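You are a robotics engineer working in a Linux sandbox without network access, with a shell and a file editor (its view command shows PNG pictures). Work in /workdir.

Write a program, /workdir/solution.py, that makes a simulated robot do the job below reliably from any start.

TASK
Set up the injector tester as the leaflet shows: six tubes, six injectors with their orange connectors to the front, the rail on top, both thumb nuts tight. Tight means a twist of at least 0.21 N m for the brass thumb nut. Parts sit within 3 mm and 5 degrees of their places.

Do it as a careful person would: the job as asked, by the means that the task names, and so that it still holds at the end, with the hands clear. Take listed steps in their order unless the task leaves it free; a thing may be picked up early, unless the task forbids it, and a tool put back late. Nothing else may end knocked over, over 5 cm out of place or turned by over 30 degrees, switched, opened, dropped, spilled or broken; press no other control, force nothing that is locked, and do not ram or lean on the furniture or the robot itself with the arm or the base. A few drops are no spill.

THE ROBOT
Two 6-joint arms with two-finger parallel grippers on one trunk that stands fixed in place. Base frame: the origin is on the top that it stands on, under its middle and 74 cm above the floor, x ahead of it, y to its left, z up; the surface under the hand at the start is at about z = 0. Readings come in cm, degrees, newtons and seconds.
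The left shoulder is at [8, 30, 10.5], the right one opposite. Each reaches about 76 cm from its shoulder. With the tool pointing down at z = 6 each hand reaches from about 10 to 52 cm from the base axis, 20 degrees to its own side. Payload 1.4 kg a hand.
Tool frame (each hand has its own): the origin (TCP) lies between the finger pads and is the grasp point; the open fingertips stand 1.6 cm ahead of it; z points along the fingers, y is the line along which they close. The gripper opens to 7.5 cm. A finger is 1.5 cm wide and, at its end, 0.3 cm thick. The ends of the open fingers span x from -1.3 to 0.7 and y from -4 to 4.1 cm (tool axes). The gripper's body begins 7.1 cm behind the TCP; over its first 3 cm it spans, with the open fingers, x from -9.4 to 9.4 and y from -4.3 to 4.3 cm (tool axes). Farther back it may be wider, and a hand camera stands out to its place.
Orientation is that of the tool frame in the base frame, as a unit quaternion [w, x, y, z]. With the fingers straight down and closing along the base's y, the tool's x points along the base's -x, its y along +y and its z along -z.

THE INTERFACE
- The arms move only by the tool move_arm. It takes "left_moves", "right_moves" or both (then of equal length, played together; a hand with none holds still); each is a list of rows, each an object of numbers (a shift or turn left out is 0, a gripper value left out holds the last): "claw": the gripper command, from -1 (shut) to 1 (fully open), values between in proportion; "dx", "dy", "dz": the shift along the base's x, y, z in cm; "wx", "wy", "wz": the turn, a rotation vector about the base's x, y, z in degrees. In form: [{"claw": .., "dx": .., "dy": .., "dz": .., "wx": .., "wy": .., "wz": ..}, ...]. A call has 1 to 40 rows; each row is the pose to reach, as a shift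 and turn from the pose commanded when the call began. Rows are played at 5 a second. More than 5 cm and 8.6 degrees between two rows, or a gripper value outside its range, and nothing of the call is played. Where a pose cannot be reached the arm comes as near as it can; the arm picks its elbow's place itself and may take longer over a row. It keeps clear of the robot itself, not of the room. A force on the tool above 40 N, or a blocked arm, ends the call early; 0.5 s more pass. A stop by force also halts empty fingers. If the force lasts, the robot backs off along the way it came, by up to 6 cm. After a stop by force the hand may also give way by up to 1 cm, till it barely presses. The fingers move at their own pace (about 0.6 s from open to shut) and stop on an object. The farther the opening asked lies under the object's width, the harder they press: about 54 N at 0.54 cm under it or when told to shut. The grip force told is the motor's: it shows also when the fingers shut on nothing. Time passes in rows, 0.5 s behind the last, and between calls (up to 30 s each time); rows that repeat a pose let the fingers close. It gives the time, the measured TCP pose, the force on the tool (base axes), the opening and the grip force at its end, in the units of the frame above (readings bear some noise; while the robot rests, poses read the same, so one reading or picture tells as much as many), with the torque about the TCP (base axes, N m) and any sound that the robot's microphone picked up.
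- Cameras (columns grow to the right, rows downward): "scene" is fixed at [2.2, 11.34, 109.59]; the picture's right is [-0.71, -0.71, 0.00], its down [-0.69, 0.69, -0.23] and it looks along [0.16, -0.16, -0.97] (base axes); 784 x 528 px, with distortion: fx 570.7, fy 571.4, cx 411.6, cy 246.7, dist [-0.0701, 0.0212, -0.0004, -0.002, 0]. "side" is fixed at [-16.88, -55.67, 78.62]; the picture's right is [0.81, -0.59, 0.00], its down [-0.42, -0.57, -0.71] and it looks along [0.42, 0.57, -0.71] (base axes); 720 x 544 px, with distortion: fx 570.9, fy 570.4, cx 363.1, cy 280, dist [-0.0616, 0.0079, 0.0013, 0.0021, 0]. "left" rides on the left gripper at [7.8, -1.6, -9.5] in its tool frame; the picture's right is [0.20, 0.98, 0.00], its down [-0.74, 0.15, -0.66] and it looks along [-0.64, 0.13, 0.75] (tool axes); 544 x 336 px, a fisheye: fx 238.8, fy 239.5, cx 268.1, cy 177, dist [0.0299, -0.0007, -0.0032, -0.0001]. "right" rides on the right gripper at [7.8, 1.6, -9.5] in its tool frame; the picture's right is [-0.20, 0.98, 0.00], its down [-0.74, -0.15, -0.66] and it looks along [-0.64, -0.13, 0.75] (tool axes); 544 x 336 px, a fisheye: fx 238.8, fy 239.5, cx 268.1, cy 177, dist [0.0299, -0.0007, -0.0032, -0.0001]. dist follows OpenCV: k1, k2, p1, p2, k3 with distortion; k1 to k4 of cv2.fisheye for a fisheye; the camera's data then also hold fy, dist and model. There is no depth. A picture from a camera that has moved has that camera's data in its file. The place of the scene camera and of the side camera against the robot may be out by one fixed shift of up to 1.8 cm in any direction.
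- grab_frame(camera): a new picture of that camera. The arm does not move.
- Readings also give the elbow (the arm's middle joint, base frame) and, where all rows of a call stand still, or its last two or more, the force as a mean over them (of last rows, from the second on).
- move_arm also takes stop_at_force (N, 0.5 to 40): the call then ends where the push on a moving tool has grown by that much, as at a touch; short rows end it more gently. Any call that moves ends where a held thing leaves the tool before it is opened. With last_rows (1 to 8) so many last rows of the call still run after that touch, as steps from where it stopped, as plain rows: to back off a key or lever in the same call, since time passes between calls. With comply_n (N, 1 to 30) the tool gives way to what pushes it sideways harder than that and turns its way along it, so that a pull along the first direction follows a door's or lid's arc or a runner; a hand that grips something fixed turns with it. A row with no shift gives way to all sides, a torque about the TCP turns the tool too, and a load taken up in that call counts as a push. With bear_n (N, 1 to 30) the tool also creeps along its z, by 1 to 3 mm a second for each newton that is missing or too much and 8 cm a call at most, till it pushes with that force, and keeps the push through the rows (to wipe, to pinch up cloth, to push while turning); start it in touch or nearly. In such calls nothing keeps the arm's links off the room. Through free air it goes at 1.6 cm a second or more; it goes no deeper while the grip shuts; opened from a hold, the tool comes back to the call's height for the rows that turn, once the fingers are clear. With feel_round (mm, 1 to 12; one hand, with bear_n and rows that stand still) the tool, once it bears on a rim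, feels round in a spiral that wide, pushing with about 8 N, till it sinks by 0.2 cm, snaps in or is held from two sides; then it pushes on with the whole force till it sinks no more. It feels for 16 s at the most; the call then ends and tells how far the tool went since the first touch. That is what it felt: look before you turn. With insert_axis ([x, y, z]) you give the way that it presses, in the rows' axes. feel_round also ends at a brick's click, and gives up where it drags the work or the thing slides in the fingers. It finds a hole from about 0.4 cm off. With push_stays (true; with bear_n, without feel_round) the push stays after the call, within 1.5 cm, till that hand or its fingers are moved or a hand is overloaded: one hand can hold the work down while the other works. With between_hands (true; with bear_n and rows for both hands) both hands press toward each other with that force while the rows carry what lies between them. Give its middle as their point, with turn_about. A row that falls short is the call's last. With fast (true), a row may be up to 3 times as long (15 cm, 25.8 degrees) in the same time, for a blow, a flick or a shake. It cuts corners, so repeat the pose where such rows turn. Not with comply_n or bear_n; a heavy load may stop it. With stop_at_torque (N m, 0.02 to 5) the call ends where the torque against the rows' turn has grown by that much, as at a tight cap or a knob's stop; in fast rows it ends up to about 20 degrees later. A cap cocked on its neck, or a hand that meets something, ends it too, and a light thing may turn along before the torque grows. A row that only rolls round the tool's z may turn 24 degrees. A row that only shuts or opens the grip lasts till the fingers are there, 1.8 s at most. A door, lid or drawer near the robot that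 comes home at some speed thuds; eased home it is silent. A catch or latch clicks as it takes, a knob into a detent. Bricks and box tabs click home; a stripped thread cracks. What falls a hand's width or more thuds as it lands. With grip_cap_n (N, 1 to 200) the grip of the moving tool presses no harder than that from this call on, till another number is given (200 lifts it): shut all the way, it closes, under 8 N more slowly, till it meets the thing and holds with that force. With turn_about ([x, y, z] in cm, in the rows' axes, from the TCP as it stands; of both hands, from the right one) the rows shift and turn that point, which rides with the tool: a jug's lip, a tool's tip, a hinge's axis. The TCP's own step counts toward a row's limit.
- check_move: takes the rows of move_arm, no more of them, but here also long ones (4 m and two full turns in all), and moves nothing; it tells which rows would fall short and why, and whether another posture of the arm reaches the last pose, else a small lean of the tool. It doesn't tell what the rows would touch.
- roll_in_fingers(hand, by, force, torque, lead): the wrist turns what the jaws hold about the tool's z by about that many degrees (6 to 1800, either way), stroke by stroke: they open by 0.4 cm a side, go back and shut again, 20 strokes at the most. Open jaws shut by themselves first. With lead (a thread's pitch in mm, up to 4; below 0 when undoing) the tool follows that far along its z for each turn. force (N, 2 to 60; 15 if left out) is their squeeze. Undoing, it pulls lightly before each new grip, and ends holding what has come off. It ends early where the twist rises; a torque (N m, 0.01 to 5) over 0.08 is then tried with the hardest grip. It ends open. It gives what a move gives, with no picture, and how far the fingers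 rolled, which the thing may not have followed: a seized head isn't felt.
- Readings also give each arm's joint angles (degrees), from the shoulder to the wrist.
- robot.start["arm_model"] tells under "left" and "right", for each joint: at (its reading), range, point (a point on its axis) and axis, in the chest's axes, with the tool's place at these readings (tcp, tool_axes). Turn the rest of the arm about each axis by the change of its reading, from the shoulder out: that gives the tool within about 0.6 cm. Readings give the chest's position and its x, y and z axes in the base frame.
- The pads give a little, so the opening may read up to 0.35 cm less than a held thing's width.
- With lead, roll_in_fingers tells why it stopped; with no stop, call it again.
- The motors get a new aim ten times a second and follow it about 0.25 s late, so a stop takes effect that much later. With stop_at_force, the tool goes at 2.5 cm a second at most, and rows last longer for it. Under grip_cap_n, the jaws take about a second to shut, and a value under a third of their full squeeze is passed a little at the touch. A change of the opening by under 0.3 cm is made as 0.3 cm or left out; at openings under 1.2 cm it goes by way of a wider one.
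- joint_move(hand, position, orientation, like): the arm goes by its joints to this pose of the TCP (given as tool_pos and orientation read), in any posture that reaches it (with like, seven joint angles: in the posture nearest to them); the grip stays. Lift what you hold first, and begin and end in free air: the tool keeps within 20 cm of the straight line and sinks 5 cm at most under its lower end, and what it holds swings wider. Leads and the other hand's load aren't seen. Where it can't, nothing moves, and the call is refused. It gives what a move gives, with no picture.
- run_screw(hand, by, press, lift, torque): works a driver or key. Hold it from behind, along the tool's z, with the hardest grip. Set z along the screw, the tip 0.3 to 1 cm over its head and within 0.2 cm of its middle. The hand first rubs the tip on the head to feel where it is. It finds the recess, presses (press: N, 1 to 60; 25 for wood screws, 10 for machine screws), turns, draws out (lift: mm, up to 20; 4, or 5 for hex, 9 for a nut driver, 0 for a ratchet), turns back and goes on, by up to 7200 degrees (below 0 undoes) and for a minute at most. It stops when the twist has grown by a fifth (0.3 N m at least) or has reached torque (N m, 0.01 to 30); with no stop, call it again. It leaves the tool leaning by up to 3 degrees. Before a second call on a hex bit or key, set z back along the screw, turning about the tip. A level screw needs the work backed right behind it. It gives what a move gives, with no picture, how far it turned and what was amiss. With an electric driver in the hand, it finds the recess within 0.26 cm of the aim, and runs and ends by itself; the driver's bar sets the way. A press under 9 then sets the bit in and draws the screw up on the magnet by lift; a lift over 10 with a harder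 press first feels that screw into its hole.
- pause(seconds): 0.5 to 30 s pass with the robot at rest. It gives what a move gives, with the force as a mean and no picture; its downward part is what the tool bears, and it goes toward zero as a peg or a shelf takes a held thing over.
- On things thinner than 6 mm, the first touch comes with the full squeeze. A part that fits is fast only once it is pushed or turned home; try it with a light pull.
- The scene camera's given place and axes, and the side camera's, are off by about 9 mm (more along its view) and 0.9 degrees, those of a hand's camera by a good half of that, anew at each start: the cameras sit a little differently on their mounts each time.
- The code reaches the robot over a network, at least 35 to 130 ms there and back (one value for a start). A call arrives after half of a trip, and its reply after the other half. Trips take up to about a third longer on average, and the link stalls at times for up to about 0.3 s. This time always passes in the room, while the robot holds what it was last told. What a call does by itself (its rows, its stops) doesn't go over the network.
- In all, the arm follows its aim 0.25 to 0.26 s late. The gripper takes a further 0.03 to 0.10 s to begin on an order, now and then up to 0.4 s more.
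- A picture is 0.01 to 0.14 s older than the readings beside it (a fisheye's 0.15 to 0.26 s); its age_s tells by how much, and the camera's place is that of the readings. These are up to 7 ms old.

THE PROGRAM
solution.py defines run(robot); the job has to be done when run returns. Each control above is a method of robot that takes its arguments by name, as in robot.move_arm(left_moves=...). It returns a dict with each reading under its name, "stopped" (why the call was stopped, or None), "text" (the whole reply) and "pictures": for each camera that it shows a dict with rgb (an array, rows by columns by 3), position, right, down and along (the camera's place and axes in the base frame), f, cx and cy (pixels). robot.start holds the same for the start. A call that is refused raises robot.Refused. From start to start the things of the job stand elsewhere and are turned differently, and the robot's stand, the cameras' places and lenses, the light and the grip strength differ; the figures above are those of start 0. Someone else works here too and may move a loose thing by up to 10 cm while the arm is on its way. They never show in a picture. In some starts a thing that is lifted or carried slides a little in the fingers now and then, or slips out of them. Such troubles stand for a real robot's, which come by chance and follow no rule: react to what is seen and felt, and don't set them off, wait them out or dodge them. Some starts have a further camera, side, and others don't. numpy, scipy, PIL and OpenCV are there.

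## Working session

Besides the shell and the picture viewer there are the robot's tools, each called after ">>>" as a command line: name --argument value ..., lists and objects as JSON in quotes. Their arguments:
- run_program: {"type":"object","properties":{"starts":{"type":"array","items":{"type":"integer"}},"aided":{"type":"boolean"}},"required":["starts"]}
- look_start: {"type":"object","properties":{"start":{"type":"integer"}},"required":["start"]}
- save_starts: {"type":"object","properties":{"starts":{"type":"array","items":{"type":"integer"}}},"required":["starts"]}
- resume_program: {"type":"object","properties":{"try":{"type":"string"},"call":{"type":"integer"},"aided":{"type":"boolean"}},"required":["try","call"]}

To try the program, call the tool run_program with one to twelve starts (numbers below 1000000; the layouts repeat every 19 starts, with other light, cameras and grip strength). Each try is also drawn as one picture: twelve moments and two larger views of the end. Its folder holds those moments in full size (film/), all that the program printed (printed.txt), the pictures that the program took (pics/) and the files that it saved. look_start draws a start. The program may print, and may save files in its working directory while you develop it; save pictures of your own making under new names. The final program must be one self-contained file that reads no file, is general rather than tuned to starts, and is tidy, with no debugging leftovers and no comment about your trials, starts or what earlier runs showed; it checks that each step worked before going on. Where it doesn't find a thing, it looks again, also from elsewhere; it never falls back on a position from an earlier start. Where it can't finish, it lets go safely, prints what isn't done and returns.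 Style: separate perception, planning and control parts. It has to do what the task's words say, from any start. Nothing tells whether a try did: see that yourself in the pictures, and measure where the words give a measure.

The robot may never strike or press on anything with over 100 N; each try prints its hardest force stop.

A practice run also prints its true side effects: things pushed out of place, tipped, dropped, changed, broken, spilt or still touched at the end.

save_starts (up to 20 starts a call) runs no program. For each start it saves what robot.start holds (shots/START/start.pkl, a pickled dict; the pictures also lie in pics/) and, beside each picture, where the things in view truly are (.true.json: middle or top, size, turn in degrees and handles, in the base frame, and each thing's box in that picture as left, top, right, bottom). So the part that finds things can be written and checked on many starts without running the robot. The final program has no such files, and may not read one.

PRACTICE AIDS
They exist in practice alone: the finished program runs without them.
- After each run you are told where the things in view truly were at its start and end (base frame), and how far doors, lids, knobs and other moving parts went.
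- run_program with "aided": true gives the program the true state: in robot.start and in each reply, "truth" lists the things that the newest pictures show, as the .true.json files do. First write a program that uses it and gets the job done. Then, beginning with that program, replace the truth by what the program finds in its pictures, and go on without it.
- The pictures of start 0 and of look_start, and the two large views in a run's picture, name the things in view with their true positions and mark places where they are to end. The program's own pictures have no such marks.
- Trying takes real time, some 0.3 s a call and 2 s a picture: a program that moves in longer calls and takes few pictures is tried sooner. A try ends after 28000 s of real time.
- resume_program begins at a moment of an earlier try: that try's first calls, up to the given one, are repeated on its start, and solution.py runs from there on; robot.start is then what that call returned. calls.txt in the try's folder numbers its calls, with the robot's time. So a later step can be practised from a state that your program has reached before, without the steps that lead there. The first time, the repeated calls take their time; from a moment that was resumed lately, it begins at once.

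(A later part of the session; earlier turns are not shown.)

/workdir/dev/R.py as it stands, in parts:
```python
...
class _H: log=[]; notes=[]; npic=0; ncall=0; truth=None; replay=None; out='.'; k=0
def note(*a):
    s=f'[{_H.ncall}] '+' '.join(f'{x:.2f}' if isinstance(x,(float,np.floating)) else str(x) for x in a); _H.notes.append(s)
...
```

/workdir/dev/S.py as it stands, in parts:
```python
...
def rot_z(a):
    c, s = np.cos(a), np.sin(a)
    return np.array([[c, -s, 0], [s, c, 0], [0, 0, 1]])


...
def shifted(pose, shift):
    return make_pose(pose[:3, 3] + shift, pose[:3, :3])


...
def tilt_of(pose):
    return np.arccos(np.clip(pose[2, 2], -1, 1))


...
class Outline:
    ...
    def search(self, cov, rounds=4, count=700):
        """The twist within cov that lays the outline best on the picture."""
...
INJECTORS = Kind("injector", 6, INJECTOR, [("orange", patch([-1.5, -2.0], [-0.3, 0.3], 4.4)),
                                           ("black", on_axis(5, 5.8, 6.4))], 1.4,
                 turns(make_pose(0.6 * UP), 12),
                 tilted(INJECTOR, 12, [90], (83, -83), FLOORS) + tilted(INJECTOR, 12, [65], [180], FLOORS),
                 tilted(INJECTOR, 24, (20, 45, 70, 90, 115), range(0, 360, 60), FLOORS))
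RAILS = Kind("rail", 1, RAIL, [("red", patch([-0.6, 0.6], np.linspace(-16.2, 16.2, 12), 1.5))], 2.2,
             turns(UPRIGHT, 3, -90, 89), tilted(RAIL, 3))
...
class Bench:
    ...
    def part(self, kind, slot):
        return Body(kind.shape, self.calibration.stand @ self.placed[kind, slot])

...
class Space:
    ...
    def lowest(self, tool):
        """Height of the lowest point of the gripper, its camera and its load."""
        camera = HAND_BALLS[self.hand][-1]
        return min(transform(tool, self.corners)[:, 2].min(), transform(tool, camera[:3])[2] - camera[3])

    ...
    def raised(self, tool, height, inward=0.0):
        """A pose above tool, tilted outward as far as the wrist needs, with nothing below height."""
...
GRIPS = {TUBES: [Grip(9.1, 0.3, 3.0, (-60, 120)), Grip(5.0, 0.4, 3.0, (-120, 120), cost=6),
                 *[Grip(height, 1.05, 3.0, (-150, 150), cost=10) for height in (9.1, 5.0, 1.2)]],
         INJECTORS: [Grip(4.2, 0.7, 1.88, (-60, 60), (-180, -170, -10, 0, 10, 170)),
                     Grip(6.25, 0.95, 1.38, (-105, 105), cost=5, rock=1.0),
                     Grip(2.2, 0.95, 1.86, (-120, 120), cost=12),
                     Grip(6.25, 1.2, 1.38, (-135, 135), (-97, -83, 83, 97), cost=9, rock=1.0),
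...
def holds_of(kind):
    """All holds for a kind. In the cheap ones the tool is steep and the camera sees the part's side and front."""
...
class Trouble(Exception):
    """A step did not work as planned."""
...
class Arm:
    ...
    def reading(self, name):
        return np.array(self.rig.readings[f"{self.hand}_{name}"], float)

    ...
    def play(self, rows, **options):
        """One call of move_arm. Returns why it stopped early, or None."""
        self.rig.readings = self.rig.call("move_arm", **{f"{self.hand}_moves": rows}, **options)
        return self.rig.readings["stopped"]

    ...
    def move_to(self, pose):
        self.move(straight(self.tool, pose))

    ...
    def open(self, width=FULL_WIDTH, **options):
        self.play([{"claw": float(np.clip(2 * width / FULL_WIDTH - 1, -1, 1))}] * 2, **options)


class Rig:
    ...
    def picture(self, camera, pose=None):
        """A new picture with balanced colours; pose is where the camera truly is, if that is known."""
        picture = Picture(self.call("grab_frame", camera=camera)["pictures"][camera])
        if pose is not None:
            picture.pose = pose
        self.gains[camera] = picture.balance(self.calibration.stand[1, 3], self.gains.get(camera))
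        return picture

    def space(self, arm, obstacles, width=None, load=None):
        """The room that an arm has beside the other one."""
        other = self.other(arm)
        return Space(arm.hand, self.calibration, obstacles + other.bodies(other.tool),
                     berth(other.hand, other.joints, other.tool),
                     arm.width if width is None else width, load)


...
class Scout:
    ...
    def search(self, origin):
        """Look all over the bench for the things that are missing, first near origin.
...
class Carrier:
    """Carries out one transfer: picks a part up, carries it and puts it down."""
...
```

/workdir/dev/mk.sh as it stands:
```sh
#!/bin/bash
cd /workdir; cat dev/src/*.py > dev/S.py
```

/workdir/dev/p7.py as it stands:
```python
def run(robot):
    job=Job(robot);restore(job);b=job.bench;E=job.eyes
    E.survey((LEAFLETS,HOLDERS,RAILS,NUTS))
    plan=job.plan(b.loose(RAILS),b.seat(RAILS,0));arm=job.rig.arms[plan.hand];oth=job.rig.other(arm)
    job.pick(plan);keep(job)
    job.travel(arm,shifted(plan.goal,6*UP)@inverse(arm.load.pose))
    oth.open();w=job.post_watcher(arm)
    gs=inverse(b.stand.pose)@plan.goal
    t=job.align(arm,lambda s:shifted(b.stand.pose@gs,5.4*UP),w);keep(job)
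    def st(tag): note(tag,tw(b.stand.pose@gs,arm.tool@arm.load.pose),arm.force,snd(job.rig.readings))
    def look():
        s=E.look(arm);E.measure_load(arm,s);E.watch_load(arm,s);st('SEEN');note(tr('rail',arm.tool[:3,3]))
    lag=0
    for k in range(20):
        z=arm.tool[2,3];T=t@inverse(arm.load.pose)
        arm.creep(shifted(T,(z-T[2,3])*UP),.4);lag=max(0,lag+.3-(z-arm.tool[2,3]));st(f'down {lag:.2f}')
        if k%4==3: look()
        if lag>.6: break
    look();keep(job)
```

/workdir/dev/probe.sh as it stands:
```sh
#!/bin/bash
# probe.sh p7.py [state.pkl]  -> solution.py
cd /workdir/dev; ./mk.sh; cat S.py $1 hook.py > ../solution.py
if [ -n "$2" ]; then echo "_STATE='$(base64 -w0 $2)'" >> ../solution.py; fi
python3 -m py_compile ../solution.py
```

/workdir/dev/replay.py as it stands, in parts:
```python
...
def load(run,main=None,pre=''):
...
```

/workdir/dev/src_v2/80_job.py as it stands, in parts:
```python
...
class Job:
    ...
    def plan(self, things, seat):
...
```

```bash
cd /workdir/runs; for s in 36 32; do echo "== $s"; awk '/PLAN rail/{p=1} /PLAN thumb/{p=0} p' 021_start$s/notes.txt | grep -E 'PLAN|TROUBLE|gripped|load|see rail|examine|lowered' | cut -c1-230 | head -30; done
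```

```text
== 36
[433] == PLAN rail left grip 0 6.44 [40.11 -4.7   0.   -2.9   0.01] -> [31.17 -5.08 16.   -0.22  0.  ] [-0.03 -0.61 -0.79]
[440]   see rail 1 0.84 121 0.73 [-0.18 -0.01 -0.   -0.02 -0.01 -0.08]
[442]   see rail 1 0.75 81 0.67 [-0.07 -0.12  0.04  0.04  0.01 -0.3 ]
[444]   see rail 1 0.83 72 0.64 [ 0.   -0.04 -0.02 -0.02  0.02  0.05]
[445] gripped 2.52 [ 4.1 -1.2  2.1] 57.5
[447] CARRY TROUBLE the fingers missed the rail []
[447] TROUBLE the fingers missed the rail []
[455]   see rail 0 0.89 280 1.00 [ 0.12  0.1  -0.12  0.32 -0.11  0.19]
[455]   see rail 0 0.89 197 1.00 [-0.1  -0.12  0.08 -0.27  0.09 -0.01]
[455] examine rail [0.87 0.87 0.88 0.88] [0, 0, 0, 0] [39.9  -4.92  0.02 -2.97  0.08] ([40.3, -4.7, 2.1], -93.0, 0, [0.0, 4.1])
[460] examine tube [0.43 0.41] [90, 90] [ 36.07 -23.74   1.32 179.76  90.02] ([31.5, -16.5, 7.0], -146.0, 0, [2.0, 12.0])
[460] == PLAN rail left grip 0 6.45 [39.9  -4.92  0.02 -2.97  0.08] -> [31.16 -5.08 16.   -0.24  0.  ] [-0.03 -0.61 -0.79]
[466]   see rail 2 0.85 124 0.75 [ 0.02  0.11 -0.05  0.04  0.01 -0.05]
[468]   see rail 2 0.72 82 0.67 [-0.04 -0.03 -0.01  0.06  0.01 -0.27]
[472]   see rail 2 0.89 70 0.64 [ 0.   -0.13  0.04 -0.   -0.02 -0.04]
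[473] gripped 1.33 [-3.1  1.6  0.8] 56.8
[475]   load 0.08 0.76 54 [ 0.08 -0.02  0.1   0.55 -0.02 -1.02]
[475]   load 0.35 0.84 61 [ 0.18 -0.    0.18 -0.22  0.12 -0.38]
[475]   load 0.70 0.83 59 [ 0.15  0.    0.21 -0.47  0.68 -0.63]
[476] CARRY TROUBLE the left arm stopped: stopped in row 4 (left hand): the held thing left the tool; the commanded pose is now the measured one []
[476] TROUBLE the left arm stopped: stopped in row 4 (left hand): the held thing left the tool; the commanded pose is now the measured one []
[484]   see rail 0 0.92 276 1.00 [-0.01 -0.12 -0.05  0.01 -0.05  0.24]
[484]   see rail 0 0.93 173 1.00 [-0.01  0.1   0.07  0.07  0.03 -0.29]
[484] examine rail [0.93 0.92 0.93 0.94] [0, 0, 0, 0] [40.   -4.34  0.03 -7.13  0.1 ] ([40.4, -4.2, 2.1], -97.0, 0, [0.0, 4.1])
[488] examine tube [0.43 0.39] [90, 90] [ 36.13 -23.81   1.41 179.83  90.02] ([31.5, -16.5, 7.0], -146.0, 0, [2.0, 12.0])
[488] == PLAN rail left grip 0 7.45 [40.   -4.34  0.03 -7.13  0.1 ] -> [31.15 -5.09 16.   -0.25  0.  ] [ 0.03 -0.61 -0.79]
[494]   see rail 2 0.88 113 0.55 [ 0.07  0.01 -0.07 -0.14 -0.    0.11]
[496]   see rail 2 0.79 90 0.57 [ 0.   -0.28 -0.03 -0.03 -0.03 -0.33]
[499]   see rail 2 0.80 89 0.57 [ 0.07 -0.2  -0.05 -0.01  0.03  0.19]
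[502] gripped 1.30 [-1.5  0.7  3.5] 56.4
== 32
[422] == PLAN rail left grip 0 3.96 [34.83 -8.23  0.06 -9.92  0.02] -> [21.3  -4.95 16.   -0.13  0.  ] [ 0.   -0.5  -0.87]
[426]   see rail 1 0.85 98 0.58 [-0.06  0.39  0.02 -0.02 -0.01  0.02]
[428]   see rail 1 0.89 107 0.57 [ 0.1  -0.29 -0.13 -0.16 -0.03 -0.01]
[431]   see rail 1 0.89 102 0.55 [ 0.02 -0.17 -0.1   0.05  0.01 -0.06]
[433] gripped 1.30 [-1.9  2.4  1.3] 50.4
[435]   load 0.08 0.86 73 [ 0.02  0.01  0.03 -0.21 -0.32  0.62]
[435]   load 0.35 0.83 78 [ 0.12  0.01 -0.07  0.36 -1.11  1.12]
[436] CARRY TROUBLE the left arm stopped: stopped in row 14 (left hand): the held thing left the tool; the commanded pose is now the measured one []
[436] TROUBLE the left arm stopped: stopped in row 14 (left hand): the held thing left the tool; the commanded pose is now the measured one []
[444]   see rail 0 0.95 278 1.00 [-0.04 -0.19 -0.14 -0.11  0.03  0.43]
[444]   see rail 0 0.86 173 1.00 [ 0.01  0.21  0.16  0.06 -0.02 -0.29]
[444] examine rail [0.9  0.9  0.89 0.9 ] [0, 0, 0, 0] [ 36.43  -8.81  -0.13 -16.79   0.08] ([36.7, -8.7, 2.1], 73.0, 0, [0.0, 4.1])
[444] == PLAN rail left grip 0 3.96 [ 36.43  -8.81  -0.13 -16.79   0.08] -> [21.31 -4.95 16.   -0.13  0.  ] [-0.06 -0.5  -0.87]
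[450]   see rail 2 0.85 101 0.53 [ 0.05  0.15 -0.01  0.06 -0.05 -0.23]
[452]   see rail 2 0.92 103 0.52 [ 0.   -0.03 -0.04 -0.11 -0.03  0.05]
[457]   see rail 2 0.87 97 0.58 [-0.01 -0.14 -0.    0.06  0.02 -0.1 ]
[459] gripped 1.30 [0.1 0.9 1.4] 49.2
[461]   load 0.08 0.85 71 [ 0.07 -0.    0.09 -0.04 -0.21  0.37]
[461]   load 0.35 0.83 75 [ 0.12  0.    0.09 -0.21 -0.21  0.5 ]
[465]   load 0.08 0.79 76 [ 0.01  0.    0.01  0.08 -0.18  0.55]
[465]   load 0.35 0.75 81 [ 0.15  0.   -0.1   0.23 -0.64  0.92]
[470]   load 0.08 0.80 76 [ 0.01  0.01  0.   -0.52 -0.06  0.14]
[470]   load 0.35 0.74 82 [ 0.17  0.01 -0.15 -0.01 -0.82  0.63]
[484]   load 0.08 0.79 77 [-0.02  0.01 -0.02 -0.33  0.05  0.64]
[484]   load 0.35 0.74 84 [ 0.03  0.   -0.07  0.26 -0.74  1.13]
[485] lowered 0 [ 0.08 -0.18 -0.02 -0.44 -0.24 -0.4 ] ([21.5, -5.0, 18.1], 90.0, 0, [16.0, 20.1])
```

```bash
cd /workdir/runs; for s in 34 36 24 30; do echo "== $s"; grep -A1 'twists' 021_start$s/notes.txt | grep -v -E '^--|look' | tr -d '\n' | sed 's/\[\([0-9]*\)\] twists/\n\1/g' | sed 's/(\[.*//; s/  */ /g; s/0\././g' | tail -6 | cut -c1-170; echo; done; grep -B3 'CARRY TROUBLE' 021_start30/notes.txt | cut -c1-330; grep -B4 '] TROUBLE' 021_start30/notes.txt | cut -c1-330
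```

```text
== 34
791 .02 [. .04 .04 .06 .02 .06 .12 .07 .13 .16 .1 .14 .07 .1 ] 
803 .02 [. .1 .04 .05 .05 .08 .13 .22 .27] 
832 .03 [. .1 .14 .08 .12 .17 .1 .12 .17 .18 .23] 
842 .03 [. .16 .24 .25 .35 .32 .39 .38] 
864 .03 [. .06 .51 .47] 
885 .05 [. .48 .5 ] 

== 36

810 .01 [. .04 .07 .09 .07 .15 .16] 
840 .00 [ . .03 .03 .14 .2 .14 .07 .11 .05 .13 -.03 -.01] 
854 .00 [ . .02 -.07 .01 .12 .07 .11 .15 .21 .36 .37] 
885 .00 [. .18 .2 .2 .18 .19 .2 .38 .34 .44 .35 .47 .47] 
908 .01 [. .28 .16 .57 .49] 

== 24
825 -.00 [ . -.07 .05 .09 .02 .07 .05 .07 .03 .17 .12 .14] 
847 -.00 [ . .14 .04 -.02 .06 .11 .07 .14 .12 .19 .15 .16 .13 .09 .15 .13 .21 .12] 
852 -.00 [. .26 .33] 
889 .03 [. .14 .15 .22 .24 .28 .27 .24 .26 .31 .21 .37 .32 .47 .31 .44 .34 .45 .42] 
912 .03 [. .3 .53 .7 ] 
933 .04 [. .34 .44] 

== 30

728 .01 [ . -. .07 .04 .09 .01 .17 .22] 
763 .01 [ . -.01 .08 .1 .15 .15 .13 .04 .07 .05 .14 .1 ] 
776 .01 [ . -.09 -.11 .14 .12 .24 .25 .27 .34 .4 .41] 
805 .01 [ . -.03 .02 .06 .19 .18 .2 .3 .33 .42 .44] 
826 .03 [. .54 .45] 

[394] look right 1445 0.89 [ 0.06  0.03  0.06  0.38 -0.08 -0.1 ]
[394] check injector 2 0.93 115 0.69  [ 0.01 -0.   -0.   -0.01  0.1   0.15] ([30.7, -2.7, 13.8], -90.0, 0, [10.4, 17.2])
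[394] == PLAN injector right grip 1 11.52 [ 18.22 -33.62   0.76   3.44   0.02] -> [31.31 -7.2  10.4   0.01  0.  ] [ 0.17  0.34 -0.92]
[396] CARRY TROUBLE the right arm stopped: the arm fell short ['right hand out of reach, approached as far as the arm can: row 9 (row 9: joint 4 at its end (1 is at the shoulder); short by 1.2 cm and 1.0 degrees)']
[394] look right 1445 0.89 [ 0.06  0.03  0.06  0.38 -0.08 -0.1 ]
[394] check injector 2 0.93 115 0.69  [ 0.01 -0.   -0.   -0.01  0.1   0.15] ([30.7, -2.7, 13.8], -90.0, 0, [10.4, 17.2])
[394] == PLAN injector right grip 1 11.52 [ 18.22 -33.62   0.76   3.44   0.02] -> [31.31 -7.2  10.4   0.01  0.  ] [ 0.17  0.34 -0.92]
[396] CARRY TROUBLE the right arm stopped: the arm fell short ['right hand out of reach, approached as far as the arm can: row 9 (row 9: joint 4 at its end (1 is at the shoulder); short by 1.2 cm and 1.0 degrees)']
[396] TROUBLE the right arm stopped: the arm fell short ['right hand out of reach, approached as far as the arm can: row 9 (row 9: joint 4 at its end (1 is at the shoulder); short by 1.2 cm and 1.0 degrees)']
```

```bash
cd /workdir/runs; for d in 018_* 020_* 021_*; do awk -v d=$d '/PLAN rail/{p=1; h=$5; g=$7; z=$(NF-2) $(NF-1) $NF} /PLAN (thumb|inj|tube)/{p=0} p&&/gripped/{printf "%s %s g%s %s w%s f%s\n", d,h,g,z,$3,$NF} p&&/CARRY TROUBLE/{print "   ^ TROUBLE"}' $d/notes.txt; done | sed 's/_start/_/' | paste - - | cut -c1-150; echo; for d in 016_* 018_* 019_* 020_* 021_*; do awk -v d=$d '/PLAN/{k=$4; g=$7} /CARRY TROUBLE/&&/(left the tool|not in the fingers)/{printf "%s:%s:%s ", d,k,g}' $d/notes.txt; done
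```

```text
018_13 left g0 0.-0.5-0.87] w1.30 f50.2	018_14 right g0 0.0.-1.] w1.34 f56.1
018_14 right g0 0.470.16-0.87] w1.29 f55.6	018_18 left g0 0.370.6-0.71] w1.31 f54.8
018_3 left g0 0.13-0.48-0.87] w1.32 f56.8	   ^ TROUBLE
018_3 left g0 0.1-0.49-0.86] w1.32 f56.9	020_1 left g0 0.21-0.45-0.87] w1.34 f55.0
020_10 right g0 0.330.38-0.87] w1.33 f52.5	020_12 left g0 0.13-0.48-0.87] w1.33 f51.7
020_12 left g0 0.17-0.47-0.87] w1.30 f52.3	020_2 left g0 0.06-0.61-0.79] w1.33 f56.3
020_4 right g0 0.210.45-0.87] w1.32 f59.4	020_5 left g0 0.2-0.46-0.87] w1.33 f59.7
020_6 left g0 0.19-0.46-0.87] w1.34 f52.8	020_7 left g0 0.26-0.43-0.87] w1.33 f50.4
   ^ TROUBLE	020_8 right g0 0.10.49-0.87] w1.33 f54.0
021_22 left g0 0.13-0.48-0.87] w1.33 f56.8	021_24 left g0 0.2-0.45-0.87] w1.35 f60.2
021_28 left g0 0.26-0.43-0.87] w1.32 f57.2	021_30 left g0 -0.61-0.8] w1.33 f56.7
021_31 left g0 0.13-0.48-0.87] w1.32 f52.3	021_32 left g0 0.-0.5-0.87] w1.30 f50.4
   ^ TROUBLE	021_32 left g0 [-0.06-0.5-0.87] w1.30 f49.2
021_33 right g0 0.0.-1.] w1.32 f55.9	021_33 right g0 0.470.18-0.87] w1.32 f56.6
021_34 left g0 0.22-0.45-0.87] w1.33 f53.9	021_35 right g0 0.340.36-0.87] w1.33 f49.8
021_36 left g0 [-0.03-0.61-0.79] w2.52 f57.5	   ^ TROUBLE
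021_36 left g0 [-0.03-0.61-0.79] w1.33 f56.8	   ^ TROUBLE
021_36 left g0 0.03-0.61-0.79] w1.30 f56.4	021_37 left g0 0.370.6-0.71] w1.32 f55.1
021_57 left g0 0.19-0.46-0.87] w1.33 f54.0	

018_start3:rail:0 019_start11:tube:0 019_start9:thumb:grip 020_start6:tube:0 020_start6:injector:1 020_start6:thumb:grip 020_start9:injector:3 021_start32:rail:0 021_start35:thumb:grip 021_start36:rail:0 
```

```bash
cd /workdir/runs; grep -E '^\[(22[5-9]|23[0-9]|24[0-9])\]' 021_start24/notes.txt | grep -E 'PLAN|see |TROUBLE|examine' | cut -c1-170 | head -16; echo; grep -B9 -A3 '] TROUBLE the injector does not' 021_start57/notes.txt | grep -E 'check|lowered|PLAN'| cut -c1-190; grep -B7 'CARRY TROUBLE' 020_start7/notes.txt | grep -A1 -B3 -E 'CARRY TROUBLE [^i]' | cut -c1-220 | tail -6
```

```text
[231] == PLAN tube left grip 0 11.54 [14.96 30.73  0.08 -0.8   0.1 ] -> [31.33 -7.31  2.    0.18  0.  ] [ 0.33  0.19 -0.92]
[235]   see tube 1 0.57 256 1.00 [ 0.12 -0.01  0.01  0.01 -0.04 -0.  ]
[235] CARRY TROUBLE something is not where it was []
[235] TROUBLE something is not where it was []
[249]   see tube 0 0.97 174 1.00 [-0.12  0.16  0.03 -0.02  0.06  0.01]
[249]   see tube 0 0.87 174 1.00 [-0.08  0.11  0.15  0.05 -0.11  0.01]
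[249] examine tube [0.92 0.92 0.92 0.78 0.92 0.91 0.91 0.92 0.92] [0, 0, 0, 4, 0, 0, 0, 0, 0] [14.85 30.9   0.01 -0.47  0.2 ] ([15.3, 30.8, 5.0], -93.0, 0, [0.0, 10.0])
[249] == PLAN tube left grip 0 13.57 [14.85 30.9   0.01 -0.47  0.2 ] -> [31.31 -7.32  2.    0.22  0.  ] [ 0.33  0.19 -0.93]

[447] lowered 0 [ 0.06  0.09  0.02  0.07 -0.11  0.16] ([30.8, -2.2, 13.8], -89.0, 0, [10.4, 17.2])
[450] check injector 3 0.92 119 0.70  [ -0.02  -0.     0.     0.06   0.1  -12.31] ([30.7, -2.1, 13.8], -105.0, 0, [10.4, 17.2])
[453] == PLAN injector right grip 0 5.57 [ 31.32  -2.27  10.4  -12.24   0.12] -> [31.34 -2.27 10.4   0.07  0.  ] [ 0.5  -0.02 -0.87]
```

```bash
cd /workdir/dev; cat > drift.py <<'EOF'
import pickle,glob,re,sys,numpy as np
for d in sorted(sum([glob.glob('../runs/'+a) for a in sys.argv[1:]],[])):
    n=open(d+'/notes.txt').read();m=re.search(r'\[(\d+)\] == PLAN thumb',n);r=re.search(r'\[(\d+)\] == PLAN rail',n)
    if not m: continue
    L=pickle.load(open(d+'/log.pkl','rb'));cur={};snap=[]
    for i,(name,kw,rep,dt) in enumerate(L):
        for t in rep.get('truth') or []:
            if t['name']=='fuel injector' and abs(t['centre'][2]-13.8)<.15: cur[round(t['centre'][1]/4.6+.2)]=t['yaw']+90
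        if i in(int(r[1]),int(m[1]),len(L)-1): snap.append(np.array([cur[k] for k in sorted(cur)]).astype(int))
    try: print(d[8:].replace('start',''),snap[0],snap[1]-snap[0],snap[2]-snap[1])
    except Exception as e: print(d,snap)
EOF
python3 drift.py '021_*' '020_*' | tr -s ' '
```

```text
020_1 [0 0 0 1 0 0] [ 0 0 -1 0 0 0] [ 0 4 1 2 0 -1]
020_10 [-1 0 0 0 0 0] [0 0 0 0 0 0] [0 0 0 0 0 0]
020_2 [1 0 0 0 0 0] [0 0 0 0 0 0] [0 0 0 0 0 0]
020_4 [1 0 1 0 1 1] [0 0 0 0 0 0] [ 0 0 0 0 -1 0]
020_5 [1 0 0 1 0 0] [0 0 0 0 0 0] [0 0 0 0 0 0]
020_6 [-1 1 0 0 0 -2] [0 0 0 0 0 0] [0 0 0 0 0 0]
020_7 [-1 0 0 1 0 0] [0 0 0 0 0 0] [0 0 0 0 0 0]
020_8 [ 0 -1 0 1 0 0] [0 1 0 0 0 0] [ 0 -1 0 0 0 0]
021_22 [0 0 0 0 1 0] [0 0 0 0 0 0] [0 0 0 0 0 0]
021_24 [ 0 0 0 -1 0 0] [ 0 0 0 0 -1 0] [0 0 0 0 0 0]
021_28 [-2 0 -1 0 1 1] [1 0 0 0 0 0] [-1 0 0 0 0 0]
021_30 [0 0 1 0 0 1] [ 0 0 -1 0 0 0] [0 0 0 0 0 0]
021_31 [1 0 0 0 0 0] [-1 0 0 0 0 0] [0 0 0 0 0 0]
021_32 [0 0 0 0 0 0] [0 0 0 0 0 0] [0 0 0 0 0 0]
021_33 [0 0 0 0 0 0] [-1 0 0 0 1 0] [0 0 0 0 0 1]
021_34 [ 0 -1 0 0 0 0] [0 0 0 0 0 0] [0 1 0 1 0 0]
021_35 [1 0 1 1 1 1] [0 0 0 0 0 0] [0 0 0 0 0 0]
021_36 [0 0 0 0 0 0] [0 0 0 0 0 0] [0 0 0 0 0 0]
021_37 [0 0 0 0 0 1] [0 0 0 0 0 0] [ 0 0 0 0 -2 0]
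021_57 [-1 0 0 0 0 0] [1 0 0 0 0 0] [-1 0 0 0 0 0]
```

```bash
cd /workdir/dev; cat > p13.py <<'EOF'

def setup(job):
    rng=np.random.default_rng(int(abs(job.rig.arms['left'].reading('tool_pos').sum())*1000))
    todo={INJECTORS:2,RAILS:1}
    ap=Carrier.approach
    def approach(self,stations):
        if todo.get(self.kind) and (self.kind is RAILS or tilt_of(self.plan.origin.part.pose)<.2):
            todo[self.kind]-=1; a=self.arm; h=rng.uniform(1,6.5)
            way=job.rig.space(a,[],load=a.load).raised(a.tool,job.rig.space(a,[],load=a.load).lowest(a.tool)+h)
            if self.kind is INJECTORS: way=shifted(way,rot_z(rng.uniform(0,7))@[.9,0,1])
            else:
                for hold in holds_of(RAILS):
                    if hold.grip is GRIPS[RAILS][0]: hold.cost+=15
            a.move_to(way); a.play([{'dz':1.0,'dx':rng.normal()*.3,'dy':rng.normal()*.3,'claw':2*(a.width+.7)/7.5-1}]*3); a.play([{'dz':1.5}]); a.open(0)
            job.rig.picture('scene'); note('DROPPED',self.kind.name,h,[(t['centre'],t['yaw'],t['tilt']) for t in _H.truth if t['tilt']>3 and self.kind.name[-4:] in t['name']])
            raise Trouble('injected drop')
        return ap(self,stations)
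    Carrier.approach=approach
EOF
./probe.sh p13.py
```

```text
(no output)
```

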